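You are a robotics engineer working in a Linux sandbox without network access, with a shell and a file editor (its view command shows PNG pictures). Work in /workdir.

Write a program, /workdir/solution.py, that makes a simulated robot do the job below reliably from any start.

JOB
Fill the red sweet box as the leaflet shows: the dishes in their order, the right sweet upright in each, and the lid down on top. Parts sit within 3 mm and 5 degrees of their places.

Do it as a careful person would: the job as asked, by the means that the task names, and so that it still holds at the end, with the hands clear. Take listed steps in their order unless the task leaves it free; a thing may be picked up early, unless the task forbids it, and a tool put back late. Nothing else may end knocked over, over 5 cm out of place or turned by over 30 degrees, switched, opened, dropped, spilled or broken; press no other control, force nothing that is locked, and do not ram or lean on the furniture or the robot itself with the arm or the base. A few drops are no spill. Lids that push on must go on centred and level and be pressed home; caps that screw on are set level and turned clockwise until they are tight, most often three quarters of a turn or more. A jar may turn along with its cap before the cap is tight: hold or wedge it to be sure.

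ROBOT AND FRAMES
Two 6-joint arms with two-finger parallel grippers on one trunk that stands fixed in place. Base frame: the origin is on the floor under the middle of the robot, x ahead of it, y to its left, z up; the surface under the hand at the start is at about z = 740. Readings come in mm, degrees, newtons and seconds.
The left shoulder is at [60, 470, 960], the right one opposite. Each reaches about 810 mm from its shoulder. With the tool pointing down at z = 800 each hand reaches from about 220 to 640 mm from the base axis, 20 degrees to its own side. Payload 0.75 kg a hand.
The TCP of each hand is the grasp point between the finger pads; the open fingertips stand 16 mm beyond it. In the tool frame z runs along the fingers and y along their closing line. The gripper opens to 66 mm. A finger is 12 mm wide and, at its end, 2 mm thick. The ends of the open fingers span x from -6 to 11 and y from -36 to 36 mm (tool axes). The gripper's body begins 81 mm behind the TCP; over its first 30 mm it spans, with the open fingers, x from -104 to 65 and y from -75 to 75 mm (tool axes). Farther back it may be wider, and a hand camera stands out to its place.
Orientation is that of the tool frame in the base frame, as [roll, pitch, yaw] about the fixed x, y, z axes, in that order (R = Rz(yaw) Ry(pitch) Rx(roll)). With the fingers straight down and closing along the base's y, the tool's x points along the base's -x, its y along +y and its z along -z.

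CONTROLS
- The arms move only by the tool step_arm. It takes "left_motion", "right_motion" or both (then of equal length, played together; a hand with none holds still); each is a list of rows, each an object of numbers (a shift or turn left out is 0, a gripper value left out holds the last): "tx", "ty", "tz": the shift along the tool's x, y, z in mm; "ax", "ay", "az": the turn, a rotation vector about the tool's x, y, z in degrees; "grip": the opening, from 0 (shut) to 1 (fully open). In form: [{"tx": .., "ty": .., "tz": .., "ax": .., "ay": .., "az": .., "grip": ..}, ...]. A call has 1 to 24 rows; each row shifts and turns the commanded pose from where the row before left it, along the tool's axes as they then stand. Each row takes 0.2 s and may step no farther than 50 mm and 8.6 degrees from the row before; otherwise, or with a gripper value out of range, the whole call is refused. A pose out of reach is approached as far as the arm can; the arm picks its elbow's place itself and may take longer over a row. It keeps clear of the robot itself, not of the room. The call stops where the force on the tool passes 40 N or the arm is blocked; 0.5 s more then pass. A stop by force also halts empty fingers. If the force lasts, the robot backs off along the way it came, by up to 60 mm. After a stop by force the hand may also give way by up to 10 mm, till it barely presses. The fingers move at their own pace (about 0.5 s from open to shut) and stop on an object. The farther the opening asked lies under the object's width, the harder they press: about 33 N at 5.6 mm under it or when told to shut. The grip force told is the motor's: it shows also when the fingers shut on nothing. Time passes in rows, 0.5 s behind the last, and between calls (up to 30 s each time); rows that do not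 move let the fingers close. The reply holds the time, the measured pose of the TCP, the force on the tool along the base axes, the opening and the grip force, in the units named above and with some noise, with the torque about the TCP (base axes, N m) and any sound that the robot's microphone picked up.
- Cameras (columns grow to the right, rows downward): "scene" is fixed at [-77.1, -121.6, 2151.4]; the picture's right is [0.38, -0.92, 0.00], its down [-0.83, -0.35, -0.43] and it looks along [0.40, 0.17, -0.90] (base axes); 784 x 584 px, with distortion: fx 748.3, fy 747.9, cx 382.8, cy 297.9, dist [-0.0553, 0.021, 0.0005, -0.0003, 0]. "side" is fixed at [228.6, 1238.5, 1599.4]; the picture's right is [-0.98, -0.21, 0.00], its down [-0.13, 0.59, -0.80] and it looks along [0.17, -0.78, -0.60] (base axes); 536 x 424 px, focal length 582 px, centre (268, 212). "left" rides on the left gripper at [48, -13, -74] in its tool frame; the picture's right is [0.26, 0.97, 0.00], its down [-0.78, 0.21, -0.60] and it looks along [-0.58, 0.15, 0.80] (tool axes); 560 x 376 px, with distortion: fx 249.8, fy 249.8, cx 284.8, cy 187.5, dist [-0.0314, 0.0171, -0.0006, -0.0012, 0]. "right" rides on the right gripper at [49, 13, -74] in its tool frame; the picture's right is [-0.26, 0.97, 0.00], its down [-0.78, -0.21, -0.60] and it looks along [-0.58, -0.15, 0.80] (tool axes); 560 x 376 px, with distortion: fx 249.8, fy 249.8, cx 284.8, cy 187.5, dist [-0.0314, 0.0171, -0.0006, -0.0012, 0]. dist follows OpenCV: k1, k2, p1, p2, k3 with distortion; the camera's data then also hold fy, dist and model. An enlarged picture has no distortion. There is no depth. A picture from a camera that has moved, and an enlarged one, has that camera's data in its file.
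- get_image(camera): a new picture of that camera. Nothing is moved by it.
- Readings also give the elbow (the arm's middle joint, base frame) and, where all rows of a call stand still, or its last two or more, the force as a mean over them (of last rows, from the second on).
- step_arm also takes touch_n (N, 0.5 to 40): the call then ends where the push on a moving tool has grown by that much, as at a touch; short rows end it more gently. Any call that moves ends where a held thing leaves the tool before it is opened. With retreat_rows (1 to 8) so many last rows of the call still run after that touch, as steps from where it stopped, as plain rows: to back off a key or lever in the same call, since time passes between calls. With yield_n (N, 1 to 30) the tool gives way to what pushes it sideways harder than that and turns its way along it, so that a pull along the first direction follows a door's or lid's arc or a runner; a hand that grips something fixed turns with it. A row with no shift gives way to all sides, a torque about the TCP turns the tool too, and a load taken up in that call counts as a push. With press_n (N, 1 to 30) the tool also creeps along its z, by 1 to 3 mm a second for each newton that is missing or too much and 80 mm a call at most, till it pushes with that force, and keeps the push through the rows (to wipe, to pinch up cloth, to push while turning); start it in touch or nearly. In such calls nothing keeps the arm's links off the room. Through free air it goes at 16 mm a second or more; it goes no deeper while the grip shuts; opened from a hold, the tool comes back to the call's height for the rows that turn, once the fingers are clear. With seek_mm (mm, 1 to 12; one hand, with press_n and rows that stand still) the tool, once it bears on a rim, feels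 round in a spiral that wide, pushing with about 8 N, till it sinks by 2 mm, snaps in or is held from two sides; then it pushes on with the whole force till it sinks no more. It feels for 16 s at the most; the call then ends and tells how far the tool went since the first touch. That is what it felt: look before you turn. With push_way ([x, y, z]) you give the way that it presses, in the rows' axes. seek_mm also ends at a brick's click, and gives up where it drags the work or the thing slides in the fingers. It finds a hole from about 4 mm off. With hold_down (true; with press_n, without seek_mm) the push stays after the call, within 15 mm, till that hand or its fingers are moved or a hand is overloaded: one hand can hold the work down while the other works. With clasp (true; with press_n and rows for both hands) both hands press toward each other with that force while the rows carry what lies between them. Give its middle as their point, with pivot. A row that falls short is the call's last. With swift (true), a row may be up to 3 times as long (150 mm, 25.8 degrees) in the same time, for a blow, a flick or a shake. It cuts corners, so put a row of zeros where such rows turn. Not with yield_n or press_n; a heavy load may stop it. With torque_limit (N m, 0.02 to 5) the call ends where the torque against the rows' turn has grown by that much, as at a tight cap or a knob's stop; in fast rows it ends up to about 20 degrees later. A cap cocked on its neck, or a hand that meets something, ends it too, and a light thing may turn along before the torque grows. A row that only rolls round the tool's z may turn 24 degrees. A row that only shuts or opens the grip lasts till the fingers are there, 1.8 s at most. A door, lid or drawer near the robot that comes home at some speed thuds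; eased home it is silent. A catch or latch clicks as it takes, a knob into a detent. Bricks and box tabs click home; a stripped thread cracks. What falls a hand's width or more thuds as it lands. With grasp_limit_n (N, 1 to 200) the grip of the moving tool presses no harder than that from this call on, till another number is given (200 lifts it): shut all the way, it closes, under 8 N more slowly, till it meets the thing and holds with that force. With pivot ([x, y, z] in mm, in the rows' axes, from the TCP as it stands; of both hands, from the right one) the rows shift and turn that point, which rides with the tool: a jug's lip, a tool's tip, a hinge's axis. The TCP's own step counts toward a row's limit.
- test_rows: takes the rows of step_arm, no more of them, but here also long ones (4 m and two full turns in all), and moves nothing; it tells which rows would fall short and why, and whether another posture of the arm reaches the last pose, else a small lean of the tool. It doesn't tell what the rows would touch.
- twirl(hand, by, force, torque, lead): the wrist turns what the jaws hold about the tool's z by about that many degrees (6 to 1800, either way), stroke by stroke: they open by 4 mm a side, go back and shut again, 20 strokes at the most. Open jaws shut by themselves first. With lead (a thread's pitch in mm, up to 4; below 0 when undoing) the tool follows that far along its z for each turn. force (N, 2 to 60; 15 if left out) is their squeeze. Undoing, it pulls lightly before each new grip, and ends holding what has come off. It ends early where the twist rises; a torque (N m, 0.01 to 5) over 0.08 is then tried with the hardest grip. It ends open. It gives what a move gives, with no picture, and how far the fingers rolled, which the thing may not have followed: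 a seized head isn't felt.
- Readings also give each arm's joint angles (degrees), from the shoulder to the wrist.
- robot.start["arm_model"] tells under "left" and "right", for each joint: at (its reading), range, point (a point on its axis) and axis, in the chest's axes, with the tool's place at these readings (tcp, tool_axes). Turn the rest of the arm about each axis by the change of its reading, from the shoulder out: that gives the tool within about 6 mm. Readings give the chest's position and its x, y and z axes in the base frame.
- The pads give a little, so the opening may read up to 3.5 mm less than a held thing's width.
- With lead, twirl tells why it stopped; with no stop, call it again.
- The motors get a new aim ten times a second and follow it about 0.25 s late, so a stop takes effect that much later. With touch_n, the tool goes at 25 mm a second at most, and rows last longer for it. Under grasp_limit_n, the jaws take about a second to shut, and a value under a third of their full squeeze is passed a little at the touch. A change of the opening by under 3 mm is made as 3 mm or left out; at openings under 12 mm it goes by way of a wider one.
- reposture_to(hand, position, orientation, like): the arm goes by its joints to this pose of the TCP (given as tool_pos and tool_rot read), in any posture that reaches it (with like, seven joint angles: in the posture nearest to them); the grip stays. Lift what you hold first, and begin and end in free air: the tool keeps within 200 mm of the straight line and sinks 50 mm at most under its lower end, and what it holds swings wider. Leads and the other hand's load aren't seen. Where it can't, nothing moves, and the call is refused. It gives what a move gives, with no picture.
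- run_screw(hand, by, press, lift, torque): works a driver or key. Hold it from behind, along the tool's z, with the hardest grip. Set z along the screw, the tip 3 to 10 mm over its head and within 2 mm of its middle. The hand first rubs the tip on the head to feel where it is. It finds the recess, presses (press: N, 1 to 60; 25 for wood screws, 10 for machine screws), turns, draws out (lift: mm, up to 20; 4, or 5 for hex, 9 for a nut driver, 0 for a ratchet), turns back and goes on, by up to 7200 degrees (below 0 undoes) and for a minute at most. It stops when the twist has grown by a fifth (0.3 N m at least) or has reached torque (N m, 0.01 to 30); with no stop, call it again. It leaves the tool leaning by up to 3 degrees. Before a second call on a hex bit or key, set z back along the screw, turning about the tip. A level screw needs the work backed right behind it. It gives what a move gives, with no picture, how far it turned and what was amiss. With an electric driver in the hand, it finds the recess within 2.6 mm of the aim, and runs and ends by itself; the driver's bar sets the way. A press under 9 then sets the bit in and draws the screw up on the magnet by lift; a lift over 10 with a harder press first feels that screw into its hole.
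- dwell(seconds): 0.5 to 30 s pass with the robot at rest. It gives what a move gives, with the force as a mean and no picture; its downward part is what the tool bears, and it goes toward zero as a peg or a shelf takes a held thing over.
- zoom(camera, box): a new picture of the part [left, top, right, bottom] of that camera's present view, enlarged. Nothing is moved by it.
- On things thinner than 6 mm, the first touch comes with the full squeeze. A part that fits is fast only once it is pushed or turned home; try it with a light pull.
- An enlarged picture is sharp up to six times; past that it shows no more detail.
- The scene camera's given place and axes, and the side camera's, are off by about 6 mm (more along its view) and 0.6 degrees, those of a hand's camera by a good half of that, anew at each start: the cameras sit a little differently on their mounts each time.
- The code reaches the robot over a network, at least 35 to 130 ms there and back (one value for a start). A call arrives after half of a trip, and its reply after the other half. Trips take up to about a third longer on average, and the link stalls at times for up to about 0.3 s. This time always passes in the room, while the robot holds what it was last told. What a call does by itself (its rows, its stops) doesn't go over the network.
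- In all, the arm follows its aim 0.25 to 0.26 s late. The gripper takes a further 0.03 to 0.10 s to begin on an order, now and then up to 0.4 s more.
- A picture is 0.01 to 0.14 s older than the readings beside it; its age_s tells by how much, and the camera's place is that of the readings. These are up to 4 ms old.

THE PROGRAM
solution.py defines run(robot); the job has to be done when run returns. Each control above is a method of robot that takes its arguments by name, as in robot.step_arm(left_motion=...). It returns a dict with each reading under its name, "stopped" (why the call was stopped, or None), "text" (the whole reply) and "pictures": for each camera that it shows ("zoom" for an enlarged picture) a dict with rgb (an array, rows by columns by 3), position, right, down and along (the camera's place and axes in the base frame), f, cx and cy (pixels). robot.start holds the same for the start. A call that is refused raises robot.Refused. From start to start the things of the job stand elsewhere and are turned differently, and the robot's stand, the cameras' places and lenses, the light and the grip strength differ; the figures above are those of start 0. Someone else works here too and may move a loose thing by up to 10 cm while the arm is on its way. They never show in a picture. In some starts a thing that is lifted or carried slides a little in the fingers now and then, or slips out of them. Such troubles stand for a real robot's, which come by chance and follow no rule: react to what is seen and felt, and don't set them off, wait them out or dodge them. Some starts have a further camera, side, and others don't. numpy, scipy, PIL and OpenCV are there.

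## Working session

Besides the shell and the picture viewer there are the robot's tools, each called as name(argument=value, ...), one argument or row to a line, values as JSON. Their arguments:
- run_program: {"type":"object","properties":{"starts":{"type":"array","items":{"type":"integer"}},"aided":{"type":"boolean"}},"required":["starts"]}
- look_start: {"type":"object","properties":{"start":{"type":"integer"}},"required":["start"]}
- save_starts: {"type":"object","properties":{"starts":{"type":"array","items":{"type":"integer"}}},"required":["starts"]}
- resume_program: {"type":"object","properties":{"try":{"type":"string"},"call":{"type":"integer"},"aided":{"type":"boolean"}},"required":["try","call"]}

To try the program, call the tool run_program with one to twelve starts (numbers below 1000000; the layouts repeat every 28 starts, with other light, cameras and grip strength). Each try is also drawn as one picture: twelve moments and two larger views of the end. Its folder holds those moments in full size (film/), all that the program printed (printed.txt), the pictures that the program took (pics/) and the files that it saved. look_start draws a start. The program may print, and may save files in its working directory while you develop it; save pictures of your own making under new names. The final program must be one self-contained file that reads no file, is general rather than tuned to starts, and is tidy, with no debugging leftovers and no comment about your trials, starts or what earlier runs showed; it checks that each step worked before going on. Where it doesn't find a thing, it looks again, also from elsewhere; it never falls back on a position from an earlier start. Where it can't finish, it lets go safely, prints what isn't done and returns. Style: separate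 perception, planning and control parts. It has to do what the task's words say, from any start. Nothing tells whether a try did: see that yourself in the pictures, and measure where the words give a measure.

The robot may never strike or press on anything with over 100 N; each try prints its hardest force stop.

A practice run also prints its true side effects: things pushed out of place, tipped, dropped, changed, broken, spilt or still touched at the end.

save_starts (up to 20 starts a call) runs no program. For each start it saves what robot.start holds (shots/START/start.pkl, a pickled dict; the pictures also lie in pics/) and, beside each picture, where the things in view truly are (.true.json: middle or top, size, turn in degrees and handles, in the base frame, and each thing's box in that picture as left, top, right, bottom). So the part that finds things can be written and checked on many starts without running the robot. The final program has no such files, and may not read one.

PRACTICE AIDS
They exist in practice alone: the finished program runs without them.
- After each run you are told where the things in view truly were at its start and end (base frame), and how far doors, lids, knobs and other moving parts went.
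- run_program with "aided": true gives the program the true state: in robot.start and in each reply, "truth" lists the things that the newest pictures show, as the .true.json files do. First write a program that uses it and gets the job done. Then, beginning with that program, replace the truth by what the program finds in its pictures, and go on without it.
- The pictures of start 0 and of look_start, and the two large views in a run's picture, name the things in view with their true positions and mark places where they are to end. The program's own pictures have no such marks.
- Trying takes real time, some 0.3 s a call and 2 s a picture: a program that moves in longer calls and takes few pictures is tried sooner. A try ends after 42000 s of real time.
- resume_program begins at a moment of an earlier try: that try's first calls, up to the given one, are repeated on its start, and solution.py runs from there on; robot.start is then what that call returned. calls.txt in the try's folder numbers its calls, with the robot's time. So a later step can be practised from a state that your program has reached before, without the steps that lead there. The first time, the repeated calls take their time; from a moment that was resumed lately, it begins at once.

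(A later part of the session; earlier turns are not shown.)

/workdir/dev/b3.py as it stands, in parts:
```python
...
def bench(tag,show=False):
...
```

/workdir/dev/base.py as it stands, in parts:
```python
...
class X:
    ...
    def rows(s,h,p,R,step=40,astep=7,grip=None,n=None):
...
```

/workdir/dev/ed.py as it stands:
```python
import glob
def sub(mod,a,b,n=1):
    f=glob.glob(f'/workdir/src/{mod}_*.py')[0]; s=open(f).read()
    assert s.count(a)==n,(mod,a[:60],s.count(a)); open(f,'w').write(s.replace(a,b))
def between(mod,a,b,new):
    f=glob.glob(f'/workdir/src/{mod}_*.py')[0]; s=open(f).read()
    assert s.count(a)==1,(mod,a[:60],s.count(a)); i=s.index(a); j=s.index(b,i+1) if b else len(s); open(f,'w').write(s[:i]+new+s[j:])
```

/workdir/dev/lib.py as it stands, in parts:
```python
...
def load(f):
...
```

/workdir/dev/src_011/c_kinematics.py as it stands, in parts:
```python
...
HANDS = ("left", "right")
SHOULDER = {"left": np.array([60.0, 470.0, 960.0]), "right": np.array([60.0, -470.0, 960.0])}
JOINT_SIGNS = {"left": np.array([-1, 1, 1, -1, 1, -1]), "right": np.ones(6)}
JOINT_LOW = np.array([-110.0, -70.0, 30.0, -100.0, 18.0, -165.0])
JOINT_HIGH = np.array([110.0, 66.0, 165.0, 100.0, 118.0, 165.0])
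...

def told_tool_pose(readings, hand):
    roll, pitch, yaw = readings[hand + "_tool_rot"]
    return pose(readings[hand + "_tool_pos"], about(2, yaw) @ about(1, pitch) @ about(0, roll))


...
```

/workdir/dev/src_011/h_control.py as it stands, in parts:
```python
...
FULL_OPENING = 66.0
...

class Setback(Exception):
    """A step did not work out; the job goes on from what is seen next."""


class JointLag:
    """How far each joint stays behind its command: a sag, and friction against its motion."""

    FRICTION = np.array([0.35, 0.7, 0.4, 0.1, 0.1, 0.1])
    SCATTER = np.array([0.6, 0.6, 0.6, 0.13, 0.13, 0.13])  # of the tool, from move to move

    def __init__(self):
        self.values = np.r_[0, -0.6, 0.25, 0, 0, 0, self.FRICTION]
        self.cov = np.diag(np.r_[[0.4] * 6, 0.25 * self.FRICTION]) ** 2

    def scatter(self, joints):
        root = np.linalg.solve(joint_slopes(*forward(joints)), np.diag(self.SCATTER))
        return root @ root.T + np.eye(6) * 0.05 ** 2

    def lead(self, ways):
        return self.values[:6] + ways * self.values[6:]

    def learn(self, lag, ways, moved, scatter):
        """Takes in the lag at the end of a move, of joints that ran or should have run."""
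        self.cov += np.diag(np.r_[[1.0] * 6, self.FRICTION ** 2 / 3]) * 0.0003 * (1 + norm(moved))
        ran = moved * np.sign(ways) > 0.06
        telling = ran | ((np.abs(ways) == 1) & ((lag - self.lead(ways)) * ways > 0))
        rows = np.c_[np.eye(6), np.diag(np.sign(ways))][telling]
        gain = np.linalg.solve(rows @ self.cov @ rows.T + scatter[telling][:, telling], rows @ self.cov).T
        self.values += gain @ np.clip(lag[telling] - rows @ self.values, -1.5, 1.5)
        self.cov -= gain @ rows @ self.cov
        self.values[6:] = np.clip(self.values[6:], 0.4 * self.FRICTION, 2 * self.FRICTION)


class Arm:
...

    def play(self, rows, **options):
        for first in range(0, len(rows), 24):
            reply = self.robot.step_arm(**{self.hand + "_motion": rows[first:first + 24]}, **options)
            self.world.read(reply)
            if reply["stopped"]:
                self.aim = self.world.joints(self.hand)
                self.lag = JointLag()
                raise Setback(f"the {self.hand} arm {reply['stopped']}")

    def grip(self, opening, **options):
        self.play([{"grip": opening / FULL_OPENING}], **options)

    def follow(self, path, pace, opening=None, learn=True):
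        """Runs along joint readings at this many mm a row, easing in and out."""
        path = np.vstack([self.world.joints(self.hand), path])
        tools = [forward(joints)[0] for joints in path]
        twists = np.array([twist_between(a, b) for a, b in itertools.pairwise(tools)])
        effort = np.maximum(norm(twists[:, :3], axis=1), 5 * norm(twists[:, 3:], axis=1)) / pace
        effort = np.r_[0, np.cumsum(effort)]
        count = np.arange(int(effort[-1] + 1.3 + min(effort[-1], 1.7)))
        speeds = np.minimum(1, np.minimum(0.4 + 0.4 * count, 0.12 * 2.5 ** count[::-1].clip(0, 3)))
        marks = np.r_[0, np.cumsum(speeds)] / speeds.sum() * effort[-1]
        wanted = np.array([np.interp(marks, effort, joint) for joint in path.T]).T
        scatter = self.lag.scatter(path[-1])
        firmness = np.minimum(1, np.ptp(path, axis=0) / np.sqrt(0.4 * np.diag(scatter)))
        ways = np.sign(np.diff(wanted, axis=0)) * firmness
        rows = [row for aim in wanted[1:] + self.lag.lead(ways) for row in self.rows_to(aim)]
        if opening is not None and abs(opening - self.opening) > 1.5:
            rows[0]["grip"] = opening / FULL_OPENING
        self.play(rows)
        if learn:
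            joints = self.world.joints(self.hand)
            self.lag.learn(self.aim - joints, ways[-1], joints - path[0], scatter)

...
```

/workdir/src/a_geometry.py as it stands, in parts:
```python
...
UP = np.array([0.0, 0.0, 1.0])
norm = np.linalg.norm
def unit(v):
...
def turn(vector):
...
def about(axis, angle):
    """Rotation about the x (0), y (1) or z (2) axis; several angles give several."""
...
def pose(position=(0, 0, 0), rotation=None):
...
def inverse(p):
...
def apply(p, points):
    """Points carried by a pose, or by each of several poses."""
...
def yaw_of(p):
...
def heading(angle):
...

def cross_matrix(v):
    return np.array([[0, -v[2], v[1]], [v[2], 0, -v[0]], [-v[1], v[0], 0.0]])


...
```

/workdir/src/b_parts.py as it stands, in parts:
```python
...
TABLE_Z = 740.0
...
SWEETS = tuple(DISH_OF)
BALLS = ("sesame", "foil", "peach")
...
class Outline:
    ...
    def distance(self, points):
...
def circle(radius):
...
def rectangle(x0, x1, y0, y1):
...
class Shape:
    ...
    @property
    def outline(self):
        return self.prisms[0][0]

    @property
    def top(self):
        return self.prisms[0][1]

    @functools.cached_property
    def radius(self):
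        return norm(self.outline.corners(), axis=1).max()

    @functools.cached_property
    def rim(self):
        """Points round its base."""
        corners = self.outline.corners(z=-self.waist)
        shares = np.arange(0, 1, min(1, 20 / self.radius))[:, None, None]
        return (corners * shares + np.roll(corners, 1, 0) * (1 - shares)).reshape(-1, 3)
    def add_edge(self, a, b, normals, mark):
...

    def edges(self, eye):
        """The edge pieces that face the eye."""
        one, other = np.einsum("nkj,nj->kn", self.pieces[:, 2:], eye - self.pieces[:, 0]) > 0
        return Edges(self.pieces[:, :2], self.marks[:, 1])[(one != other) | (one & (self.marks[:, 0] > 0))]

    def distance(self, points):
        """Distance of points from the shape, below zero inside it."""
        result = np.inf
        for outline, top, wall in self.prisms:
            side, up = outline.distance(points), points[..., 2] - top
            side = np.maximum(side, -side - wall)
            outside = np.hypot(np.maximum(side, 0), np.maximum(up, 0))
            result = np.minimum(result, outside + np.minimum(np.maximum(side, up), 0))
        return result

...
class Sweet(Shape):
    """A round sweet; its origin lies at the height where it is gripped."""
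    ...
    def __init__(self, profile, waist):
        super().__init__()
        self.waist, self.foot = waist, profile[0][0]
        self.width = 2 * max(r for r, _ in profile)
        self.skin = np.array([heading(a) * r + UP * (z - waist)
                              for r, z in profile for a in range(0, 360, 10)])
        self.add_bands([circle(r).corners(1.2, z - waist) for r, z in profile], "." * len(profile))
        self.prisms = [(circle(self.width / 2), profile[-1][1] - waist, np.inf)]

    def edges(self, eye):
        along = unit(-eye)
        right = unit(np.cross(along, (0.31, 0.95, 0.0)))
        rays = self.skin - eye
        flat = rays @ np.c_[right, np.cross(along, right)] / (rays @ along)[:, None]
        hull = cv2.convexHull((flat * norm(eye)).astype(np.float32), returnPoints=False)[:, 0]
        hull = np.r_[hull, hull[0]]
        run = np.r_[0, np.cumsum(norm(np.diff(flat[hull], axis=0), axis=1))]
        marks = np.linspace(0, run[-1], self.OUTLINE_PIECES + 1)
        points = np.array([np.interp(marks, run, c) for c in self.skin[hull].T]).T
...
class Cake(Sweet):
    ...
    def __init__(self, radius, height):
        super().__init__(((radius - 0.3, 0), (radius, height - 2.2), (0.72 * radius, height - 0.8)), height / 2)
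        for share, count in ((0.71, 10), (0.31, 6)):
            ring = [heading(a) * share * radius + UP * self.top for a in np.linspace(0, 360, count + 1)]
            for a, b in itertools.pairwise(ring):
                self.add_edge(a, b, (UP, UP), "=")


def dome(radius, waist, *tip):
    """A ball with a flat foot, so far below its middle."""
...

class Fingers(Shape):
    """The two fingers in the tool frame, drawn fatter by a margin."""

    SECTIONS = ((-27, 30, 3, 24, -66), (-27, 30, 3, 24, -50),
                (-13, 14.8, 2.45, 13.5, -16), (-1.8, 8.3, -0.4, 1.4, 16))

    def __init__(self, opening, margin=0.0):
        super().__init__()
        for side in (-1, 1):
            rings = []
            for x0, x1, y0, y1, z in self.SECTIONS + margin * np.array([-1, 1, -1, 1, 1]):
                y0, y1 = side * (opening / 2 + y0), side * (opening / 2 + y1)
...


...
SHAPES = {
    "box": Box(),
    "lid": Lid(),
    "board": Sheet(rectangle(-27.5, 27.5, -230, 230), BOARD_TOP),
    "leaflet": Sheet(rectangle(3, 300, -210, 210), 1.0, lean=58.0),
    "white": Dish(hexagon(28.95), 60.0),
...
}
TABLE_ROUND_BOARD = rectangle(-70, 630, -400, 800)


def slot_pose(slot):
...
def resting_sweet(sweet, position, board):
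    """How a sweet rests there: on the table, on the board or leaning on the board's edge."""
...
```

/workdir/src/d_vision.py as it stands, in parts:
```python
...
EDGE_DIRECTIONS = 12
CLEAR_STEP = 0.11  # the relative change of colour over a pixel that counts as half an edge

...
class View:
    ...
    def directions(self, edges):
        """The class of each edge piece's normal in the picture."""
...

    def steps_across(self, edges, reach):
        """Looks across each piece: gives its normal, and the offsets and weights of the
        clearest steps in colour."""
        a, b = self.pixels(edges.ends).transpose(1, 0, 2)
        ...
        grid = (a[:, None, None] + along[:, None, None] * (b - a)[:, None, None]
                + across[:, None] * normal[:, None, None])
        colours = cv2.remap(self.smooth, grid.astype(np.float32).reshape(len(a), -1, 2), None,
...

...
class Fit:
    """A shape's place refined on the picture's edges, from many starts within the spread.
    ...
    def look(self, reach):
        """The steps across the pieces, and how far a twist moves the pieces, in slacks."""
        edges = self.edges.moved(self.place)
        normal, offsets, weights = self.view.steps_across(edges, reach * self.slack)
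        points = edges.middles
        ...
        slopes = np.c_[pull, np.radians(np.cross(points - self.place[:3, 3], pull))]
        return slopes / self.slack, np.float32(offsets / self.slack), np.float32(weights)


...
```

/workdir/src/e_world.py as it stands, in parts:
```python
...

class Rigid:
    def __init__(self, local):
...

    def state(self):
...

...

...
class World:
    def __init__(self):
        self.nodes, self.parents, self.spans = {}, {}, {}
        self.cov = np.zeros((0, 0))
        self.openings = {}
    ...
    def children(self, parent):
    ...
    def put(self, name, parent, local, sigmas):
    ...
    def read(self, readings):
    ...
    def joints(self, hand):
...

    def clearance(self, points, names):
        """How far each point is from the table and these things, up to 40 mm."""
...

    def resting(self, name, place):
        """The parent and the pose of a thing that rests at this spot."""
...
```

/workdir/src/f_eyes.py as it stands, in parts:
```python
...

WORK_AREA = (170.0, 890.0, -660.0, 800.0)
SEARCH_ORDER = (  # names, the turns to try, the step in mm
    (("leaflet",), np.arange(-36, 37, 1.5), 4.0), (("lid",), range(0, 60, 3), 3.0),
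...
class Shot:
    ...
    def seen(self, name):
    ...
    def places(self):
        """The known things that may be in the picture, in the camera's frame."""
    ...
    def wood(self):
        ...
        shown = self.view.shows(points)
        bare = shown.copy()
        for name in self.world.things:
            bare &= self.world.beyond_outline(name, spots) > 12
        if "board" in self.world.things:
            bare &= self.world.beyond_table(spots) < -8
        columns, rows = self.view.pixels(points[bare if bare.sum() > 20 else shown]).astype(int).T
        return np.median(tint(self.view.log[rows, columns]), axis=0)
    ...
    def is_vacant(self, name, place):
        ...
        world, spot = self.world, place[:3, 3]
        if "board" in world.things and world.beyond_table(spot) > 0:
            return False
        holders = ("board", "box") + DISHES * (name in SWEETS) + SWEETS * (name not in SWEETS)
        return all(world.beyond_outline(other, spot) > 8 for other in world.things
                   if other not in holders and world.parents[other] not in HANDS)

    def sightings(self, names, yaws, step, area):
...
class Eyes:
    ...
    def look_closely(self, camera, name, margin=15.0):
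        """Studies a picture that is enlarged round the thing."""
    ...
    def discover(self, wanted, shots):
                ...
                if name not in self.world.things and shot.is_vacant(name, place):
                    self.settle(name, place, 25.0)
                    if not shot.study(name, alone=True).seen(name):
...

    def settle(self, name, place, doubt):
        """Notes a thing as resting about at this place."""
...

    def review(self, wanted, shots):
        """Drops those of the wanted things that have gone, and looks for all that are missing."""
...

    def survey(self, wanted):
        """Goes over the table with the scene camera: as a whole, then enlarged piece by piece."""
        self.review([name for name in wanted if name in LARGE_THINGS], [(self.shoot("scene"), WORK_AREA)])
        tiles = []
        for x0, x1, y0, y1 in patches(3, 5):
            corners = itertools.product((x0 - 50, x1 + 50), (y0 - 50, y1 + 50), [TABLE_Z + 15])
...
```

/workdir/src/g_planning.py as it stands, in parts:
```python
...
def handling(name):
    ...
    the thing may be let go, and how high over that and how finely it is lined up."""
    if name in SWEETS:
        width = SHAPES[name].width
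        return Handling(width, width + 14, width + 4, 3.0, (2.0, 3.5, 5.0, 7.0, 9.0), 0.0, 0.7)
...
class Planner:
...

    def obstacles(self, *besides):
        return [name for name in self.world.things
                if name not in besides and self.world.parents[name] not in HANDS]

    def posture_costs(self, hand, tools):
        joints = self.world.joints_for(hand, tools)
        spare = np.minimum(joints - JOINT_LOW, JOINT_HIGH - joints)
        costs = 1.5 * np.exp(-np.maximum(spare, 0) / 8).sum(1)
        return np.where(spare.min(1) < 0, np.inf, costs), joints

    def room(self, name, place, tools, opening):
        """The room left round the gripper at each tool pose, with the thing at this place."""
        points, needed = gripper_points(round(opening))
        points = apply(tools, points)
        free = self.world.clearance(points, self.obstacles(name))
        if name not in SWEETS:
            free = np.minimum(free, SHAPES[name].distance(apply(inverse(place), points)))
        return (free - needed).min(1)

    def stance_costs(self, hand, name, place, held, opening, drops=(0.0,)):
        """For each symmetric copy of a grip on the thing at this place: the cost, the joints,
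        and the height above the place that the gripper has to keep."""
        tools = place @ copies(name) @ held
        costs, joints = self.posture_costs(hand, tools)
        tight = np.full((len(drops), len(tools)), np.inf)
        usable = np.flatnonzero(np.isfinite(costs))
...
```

```bash
cd /workdir/dev && cat > e.py <<'EOF'
from ed import *
sub('d','''    def steps_across(self, edges, reach):
        """Looks across each piece: gives its normal, and the offsets and weights of the
        clearest steps in colour."""''','''    def steps_across(self, edges, reach, slack):
        """Looks so many slacks (of so many pixels) across each piece: gives its normal, and the
        offsets and weights of the clearest steps in colour."""''')
sub('d','+ across[:, None] * normal[:, None, None])','+ across[:, None] * normal[:, None, None] * slack)')
sub('d','self.view.steps_across(edges, reach * self.slack)','self.view.steps_across(edges, reach, self.slack)')
sub('d','np.float32(offsets / self.slack)','np.float32(offsets)')
sub('d','over a pixel that','over a slack that')
EOF
python e.py; python b9.py | cut -c1-100; python - <<'EOF'
from b3 import *
bench('now',True)
EOF
python b6.py | grep -E "almond|dish|box'|peach|moon"
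```

```text
('almond', False, False) 15 err [ 4.3 10.5 11.1] score [0.44 0.61] [(21, 15), (18, 15)]
('almond', False, True) 8 err [3.2 8.  8.6] score [0.56 0.64] [(15, 14), (7, 8), (11, 6), (14, 6), (
('almond', True, False) 9 err [ 5.9 10.  10.8] score [0.63 0.74] []
('mooncake', False, False) 15 err [1.9 7.2 9.2] score [0.43 0.63] []
('mooncake', False, True) 5 err [5.9 9.1 9.6] score [0.5  0.57] [(5, 5), (7, 4)]
('mooncake', True, False) 6 err [2.9 6.7 8.3] score [0.72 0.76] [(21, 16), (14, 16), (19, 16)]
('taro', False, False) 9 err [6.7 7.3 9.2] score [0.6  0.64] []
('taro', False, True) 5 err [1.5 5.8 8.4] score [0.61 0.63] [(5, 4)]
('taro', True, False) 6 err [3.7 6.6 6.9] score [0.75 0.77] []
('tea', False, False) 8 err [ 2.4 13.4 21.6] score [0.52 0.67] []
('tea', False, True) 3 err [0.4 2.1 2.5] score [0.65 0.65] []
('tea', True, False) 6 err [4.3 6.9 7.4] score [0.75 0.79] []
now                          n109 bad   5 xy 0.86 z -0.01+-0.79 tilt 0.71/1.54 score 0.67 min 0.56 riv 0.7/1.7 7ms
[(2, 'yellow', [1.4, 3.2, 0.2, 0.7]), (30, 'orange', [1.5, 0.8, 0.8, 0.7]), (43, 'purple', [2.1, 1.5, 0.1, 0.7]), (59, 'orange', [-3.0, 0.3, 0.2, 0.5]), (60, 'green', [-0.0, 3.0, -0.2, 0.6])]
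('almond', 0) 5 true [0.34 0.4  0.53] absent [0.04 0.12 0.14] wide [0.08 0.13 0.14]
('almond', 1) 14 true [0.33 0.35 0.43] absent [0.06 0.18 0.3 ] wide [0.14 0.24 0.38]
('almond/box', 1) 4 true [0.28 0.35 0.52] absent [0.27 0.41 0.45] wide [0.33 0.39 0.39]
('almond/held', 1) 3 true [0.47 0.48 0.49] absent [0.38 0.4  0.41] wide [0.5  0.56 0.58]
('box', 0) 16 true [0.48 0.5  0.57] absent [0.05 0.08 0.21] wide [0.05 0.11 0.23]
('box', 1) 128 true [0.47 0.57 0.68] absent [0.07 0.15 0.37] wide [0.13 0.27 0.44]
('dish', 0) 13 true [0.49 0.55 0.63] absent [0.04 0.05 0.06] wide [0.05 0.07 0.17]
('dish', 1) 83 true [0.38 0.49 0.57] absent [0.07 0.14 0.18] wide [0.13 0.25 0.31]
('dish/box', 0) 7 true [0.6  0.6  0.65] absent [0.06 0.11 0.15] wide [0.14 0.47 0.58]
('dish/box', 1) 263 true [0.4  0.54 0.67] absent [0.1  0.21 0.41] wide [0.19 0.36 0.51]
('dish/held', 1) 46 true [0.45 0.51 0.64] absent [0.1  0.25 0.33] wide [0.22 0.37 0.71]
('foil/box', 1) 1 true [0.61 0.61 0.61] absent [0.25 0.25 0.25] wide [0.35 0.35 0.35]
('lid/box', 1) 1 true [0.83 0.83 0.83] absent [0.15 0.15 0.15] wide [0.18 0.18 0.18]
('mooncake', 0) 3 true [0.67 0.67 0.68] absent [0.06 0.08 0.09] wide [0.07 0.09 0.1 ]
('mooncake', 1) 8 true [0.51 0.55 0.59] absent [0.07 0.14 0.21] wide [0.13 0.19 0.24]
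('mooncake/box', 1) 14 true [0.45 0.45 0.53] absent [0.21 0.34 0.35] wide [0.33 0.38 0.41]
('mooncake/held', 1) 2 true [0.39 0.4  0.46] absent [0.22 0.25 0.26] wide [0.36 0.43 0.45]
('peach', 0) 3 true [0.72 0.72 0.73] absent [0.06 0.11 0.12] wide [0.11 0.14 0.15]
('peach', 1) 20 true [0.42 0.62 0.67] absent [0.11 0.2  0.24] wide [0.2  0.28 0.33]
('peach/box', 1) 7 true [0.5  0.56 0.72] absent [0.2  0.25 0.26] wide [0.3  0.44 0.56]
('peach/held', 1) 3 true [0.63 0.64 0.66] absent [0.32 0.33 0.34] wide [0.27 0.32 0.34]
('sesame/box', 1) 4 true [0.51 0.57 0.71] absent [0.23 0.34 0.36] wide [0.29 0.35 0.36]
('taro/box', 1) 5 true [0.42 0.44 0.56] absent [0.22 0.24 0.25] wide [0.33 0.33 0.33]
('tea/box', 1) 5 true [0.41 0.45 0.57] absent [0.19 0.37 0.37] wide [0.36 0.47 0.5 ]
```

```bash
cd /workdir/dev && cat > e.py <<'EOF'
from ed import *
# ---- shapes
sub('b','''            side, up = outline.distance(points), points[..., 2] - top
''','''            side = outline.distance(points)
            up = np.maximum(points[..., 2] - top, -self.waist - points[..., 2])
''')
between('b','        self.prisms = [(circle(self.width / 2)','    def edges(self, eye):\n        along','''        self.prisms = [(circle(self.width / 2), profile[-1][1] - waist, np.inf)]

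    def add_ring(self, radius, z, count):
        ring = [heading(a) * radius + UP * z for a in np.linspace(0, 360, count + 1)]
        for a, b in itertools.pairwise(ring):
            self.add_edge(a, b, (UP * z, UP * z), "=")

    def lying(self, position, rotation, ground=TABLE_Z):
        return pose((*position[:2], ground - (self.skin @ rotation[2]).min()), rotation)

''')
between('b','        for share, count in ((0.71','class Fingers','''        self.add_ring(0.71 * radius, self.top, 10)
        self.add_ring(0.31 * radius, self.top, 6)


class Ball(Sweet):
    """A ball with a flat foot, so far below its middle."""

    def __init__(self, radius, waist, *tip):
        angles = np.linspace(-np.arcsin(waist / radius), 0.9, 8)
        super().__init__([*zip(radius * np.cos(angles), waist + radius * np.sin(angles)), *tip], waist)
        self.add_ring(self.foot, -waist, 12)


''')
sub('b','dome(','Ball(',3)
sub('b','''TABLE_ROUND_BOARD = rectangle(-70, 630, -400, 800)
''','''TABLE_ROUND_BOARD = rectangle(-70, 630, -400, 800)
WORK_AREA = (170.0, 890.0, -660.0, 800.0)
''')
sub('f','WORK_AREA = (170.0, 890.0, -660.0, 800.0)\n','')
sub('c','''JOINT_SIGNS = {"left": np.array([-1, 1, 1, -1, 1, -1]), "right": np.ones(6)}
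''','''DECK_FRONT, DECK_TOP, PEDESTAL_RADIUS = 180.0, 825.0, 130.0
''')
sub('c','def told_tool_pose','''def beyond_robot(points):
    """How far points are from the robot's deck and from the pedestals of its arms."""
    pedestals = [norm((points - shoulder)[..., :2], axis=-1) - PEDESTAL_RADIUS for shoulder in SHOULDER.values()]
    return np.min([np.maximum(points[..., 0] - DECK_FRONT, points[..., 2] - DECK_TOP), *pedestals], axis=0)


def told_tool_pose''')
sub('a','def cross_matrix','''def leaning(axis):
    """The least rotation that turns the vertical into this direction."""
    return turn(unit(np.cross(UP, axis) + (1e-9, 0, 0)) * np.degrees(np.arccos(np.clip(axis[2], -1, 1))))


def cross_matrix''')
# ---- world
between('h','class Setback','class JointLag','')
sub('e','class Rigid:','''class Setback(Exception):
    """A step did not work out; the job goes on from what is seen next."""


class Frames(dict):
    def __missing__(self, name):
        raise Setback(f"{name} has been lost from sight")


class Rigid:''')
sub('e','''        self.nodes, self.parents, self.spans = {}, {}, {}
''','''        self.nodes, self.parents, self.spans = Frames(), Frames(), {}
        self.table = None
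''')
between('e','    def clearance(self','    def resting(self','''    def obstacles(self, *besides):
        return [name for name in self.things if name not in besides and self.parents[name] not in HANDS]

    def clearance(self, points, names):
        """How far each point is from the table, the robot and these things, up to 40 mm."""
        result = np.minimum(points[..., 2] - TABLE_Z, beyond_robot(points)).clip(max=40.0)
        for name in names:
            shape, place = SHAPES[name], self.place(name)
            near = np.hypot(points[..., 0] - place[0, 3], points[..., 1] - place[1, 3]) < shape.radius + 40
            result[near] = np.minimum(result[near], shape.distance(apply(inverse(place), points[near])))
        return result

    def beyond_outline(self, name, points):
        """How far points are from a thing, seen from above."""
        if name not in self.nodes:
            return np.full(points.shape[:-1], np.inf)
        place = self.place(name)
        return SHAPES[name].outline.distance((points - place[:3, 3]) @ about(2, yaw_of(place)))

    def beyond_table(self, points):
        if self.table is None:
            return rectangle(*WORK_AREA).distance(points)
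        return TABLE_ROUND_BOARD.distance(apply(inverse(self.table), points))

''')
between('e','''        if name in SWEETS:
            return None, resting_sweet''',None,'''        if name in SWEETS and "board" in self.nodes:
            return None, resting_sweet(shape, spot, self.place("board"))
        return None, standing

    def settle(self, name, place, doubt):
        """Notes a thing as resting about at this place."""
        parent, rest = self.resting(name, place)
        rim = apply(rest, SHAPES[name].rim)
        gap = min([self.beyond_outline(other, rim).min() for other in self.obstacles(name)], default=99)
        height, rock = 0.15, 0.1
        if name == "leaflet" or gap < 2 and name not in ("box", "board"):
            height = rock = min(doubt, 5.0)
        sigmas = np.array([doubt, doubt, height, rock, rock, 2.0])
        if name in SWEETS:
            sigmas *= (1, 1, 0.4, name not in BALLS, name not in BALLS, 0)
        self.put(name, parent, inverse(self.place(parent)) @ rest, sigmas)
''')
# ---- eyes
between('f','    def settle(self, name','    def review(','')
sub('f','self.settle(name, place, 25.0)','self.world.settle(name, place, 25.0)')
sub('f','''        if "board" in self.world.things:
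            bare &= self.world.beyond_table(spots) < -8
''','')
sub('f','bare = shown.copy()','bare = shown & (self.world.beyond_table(spots) < -8)')
sub('f','if "board" in world.things and world.beyond_table(spot) > 0:','if world.beyond_table(spot) > 0:')
sub('f','''        return all(world.beyond_outline(other, spot) > 8 for other in world.things
                   if other not in holders and world.parents[other] not in HANDS)
''','''        return all(world.beyond_outline(other, spot) > 8 for other in world.obstacles(*holders))
''')
sub('f','''    @functools.cached_property
    def wood''','''    def axis_merits(self, name, axes):
        """How well a sweet matches the picture with its axis along each of these directions."""
        blockers, to_camera = self.blockers(self.places()), inverse(self.world.place(self.camera))
        merits = np.zeros(len(axes))
        for i, axis in enumerate(axes):
            place = to_camera @ pose(self.world.place(name)[:3, 3], leaning(axis))
            edges = self.edges(name, place, blockers)
            if len(edges) > 8:
                fit = Fit(self.view, edges, place, np.diag((1.5, 1.5, 2, 1, 1, 1)), Sweet.roughness)
                merits[i] = (fit.score - 0.4) * len(edges)
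        return merits

    @functools.cached_property
    def wood''')
sub('f','''    def survey(self, wanted):''','''    def all_in_place(self):
        """Whether the scene camera shows all that stands on the table where it was."""
        shot = self.look("scene")
        if shot.seen("box"):
            self.look_closely("scene", "box")
        return all(shot.seen(name) for name in self.world.children(None) if name in shot.scores)

    def survey(self, wanted):''')
sub('f','''        tiles = []
''','''        if self.world.table is None and "board" in self.world.things:
            self.world.table = self.world.place("board")
        tiles = []
''')
# ---- control
between('h','    def play(self, rows','    def follow(','''    def play(self, rows, **options):
        """Runs the rows. If they end early, the robot goes on from where the tool has got to."""
        for first in range(0, len(rows), 24):
            try:
                reply = self.robot.step_arm(**{self.hand + "_motion": rows[first:first + 24]}, **options)
                self.world.read(reply)
                trouble = reply["stopped"] or ("out of reach" in reply["text"] and "fell short")
            except self.robot.Refused as refusal:
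                trouble = f"was refused: {refusal}"
            if trouble:
                self.aim = self.world.joints(self.hand)
                self.lag = JointLag()
                raise Setback(f"the {self.hand} arm {trouble}")

    def grip(self, opening, **options):
        self.play([{"grip": opening / FULL_OPENING}], **options)

''')
EOF
python e.py; grep -rhE -o "right joints allow.*|left joints allow.*" ../runs/00[234]*/printed.txt | head -2 | cut -c1-400; python - <<'EOF'
import pickle
d=pickle.load(open('/workdir/runs/012_start2/p050.pkl','rb')); print(d['read']['text'][-900:])
EOF
```

```text
left joints allow a turn about the tool's z of: [190.0, -150.0]
t: 118.1
left_tool_pos: [101.0, 194.3, 1001.2]
left_tool_rot: [178.6, 0.4, 98.3]
left_ft_force: [0.0, -1.7, 0.8]
left_moment: [-0.05, 0.01, 0.05]
left_opening: 66.0
left_gripper_force: 0.0
left_joint angles: [82.5, -14.1, 0.0, 116.6, -1.4, 77.2, 1.1]
left_elbow: [58.0, 485.1, 1265.1]
right_tool_pos: [245.4, -306.8, 818.4]
right_tool_rot: [-158.9, 20.7, -73.9]
right_ft_force: [2.1, 0.9, -0.4]
right_moment: [0.04, 0.0, 0.05]
right_opening: 66.0
right_gripper_force: 0.1
right_joint angles: [30.8, -5.7, 0.0, 160.6, 95.5, 13.2, -163.9]
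right_elbow: [85.1, -454.9, 1264.0]
right joints allow a turn about the tool's z of: [10.0, -10.0]
chest position: [0.1, -0.2, 960.1]
chest axes: [[1.0, 0.0, 0.0], [0.0, 1.0, 0.0], [0.0, 0.0, 1.0]]
```

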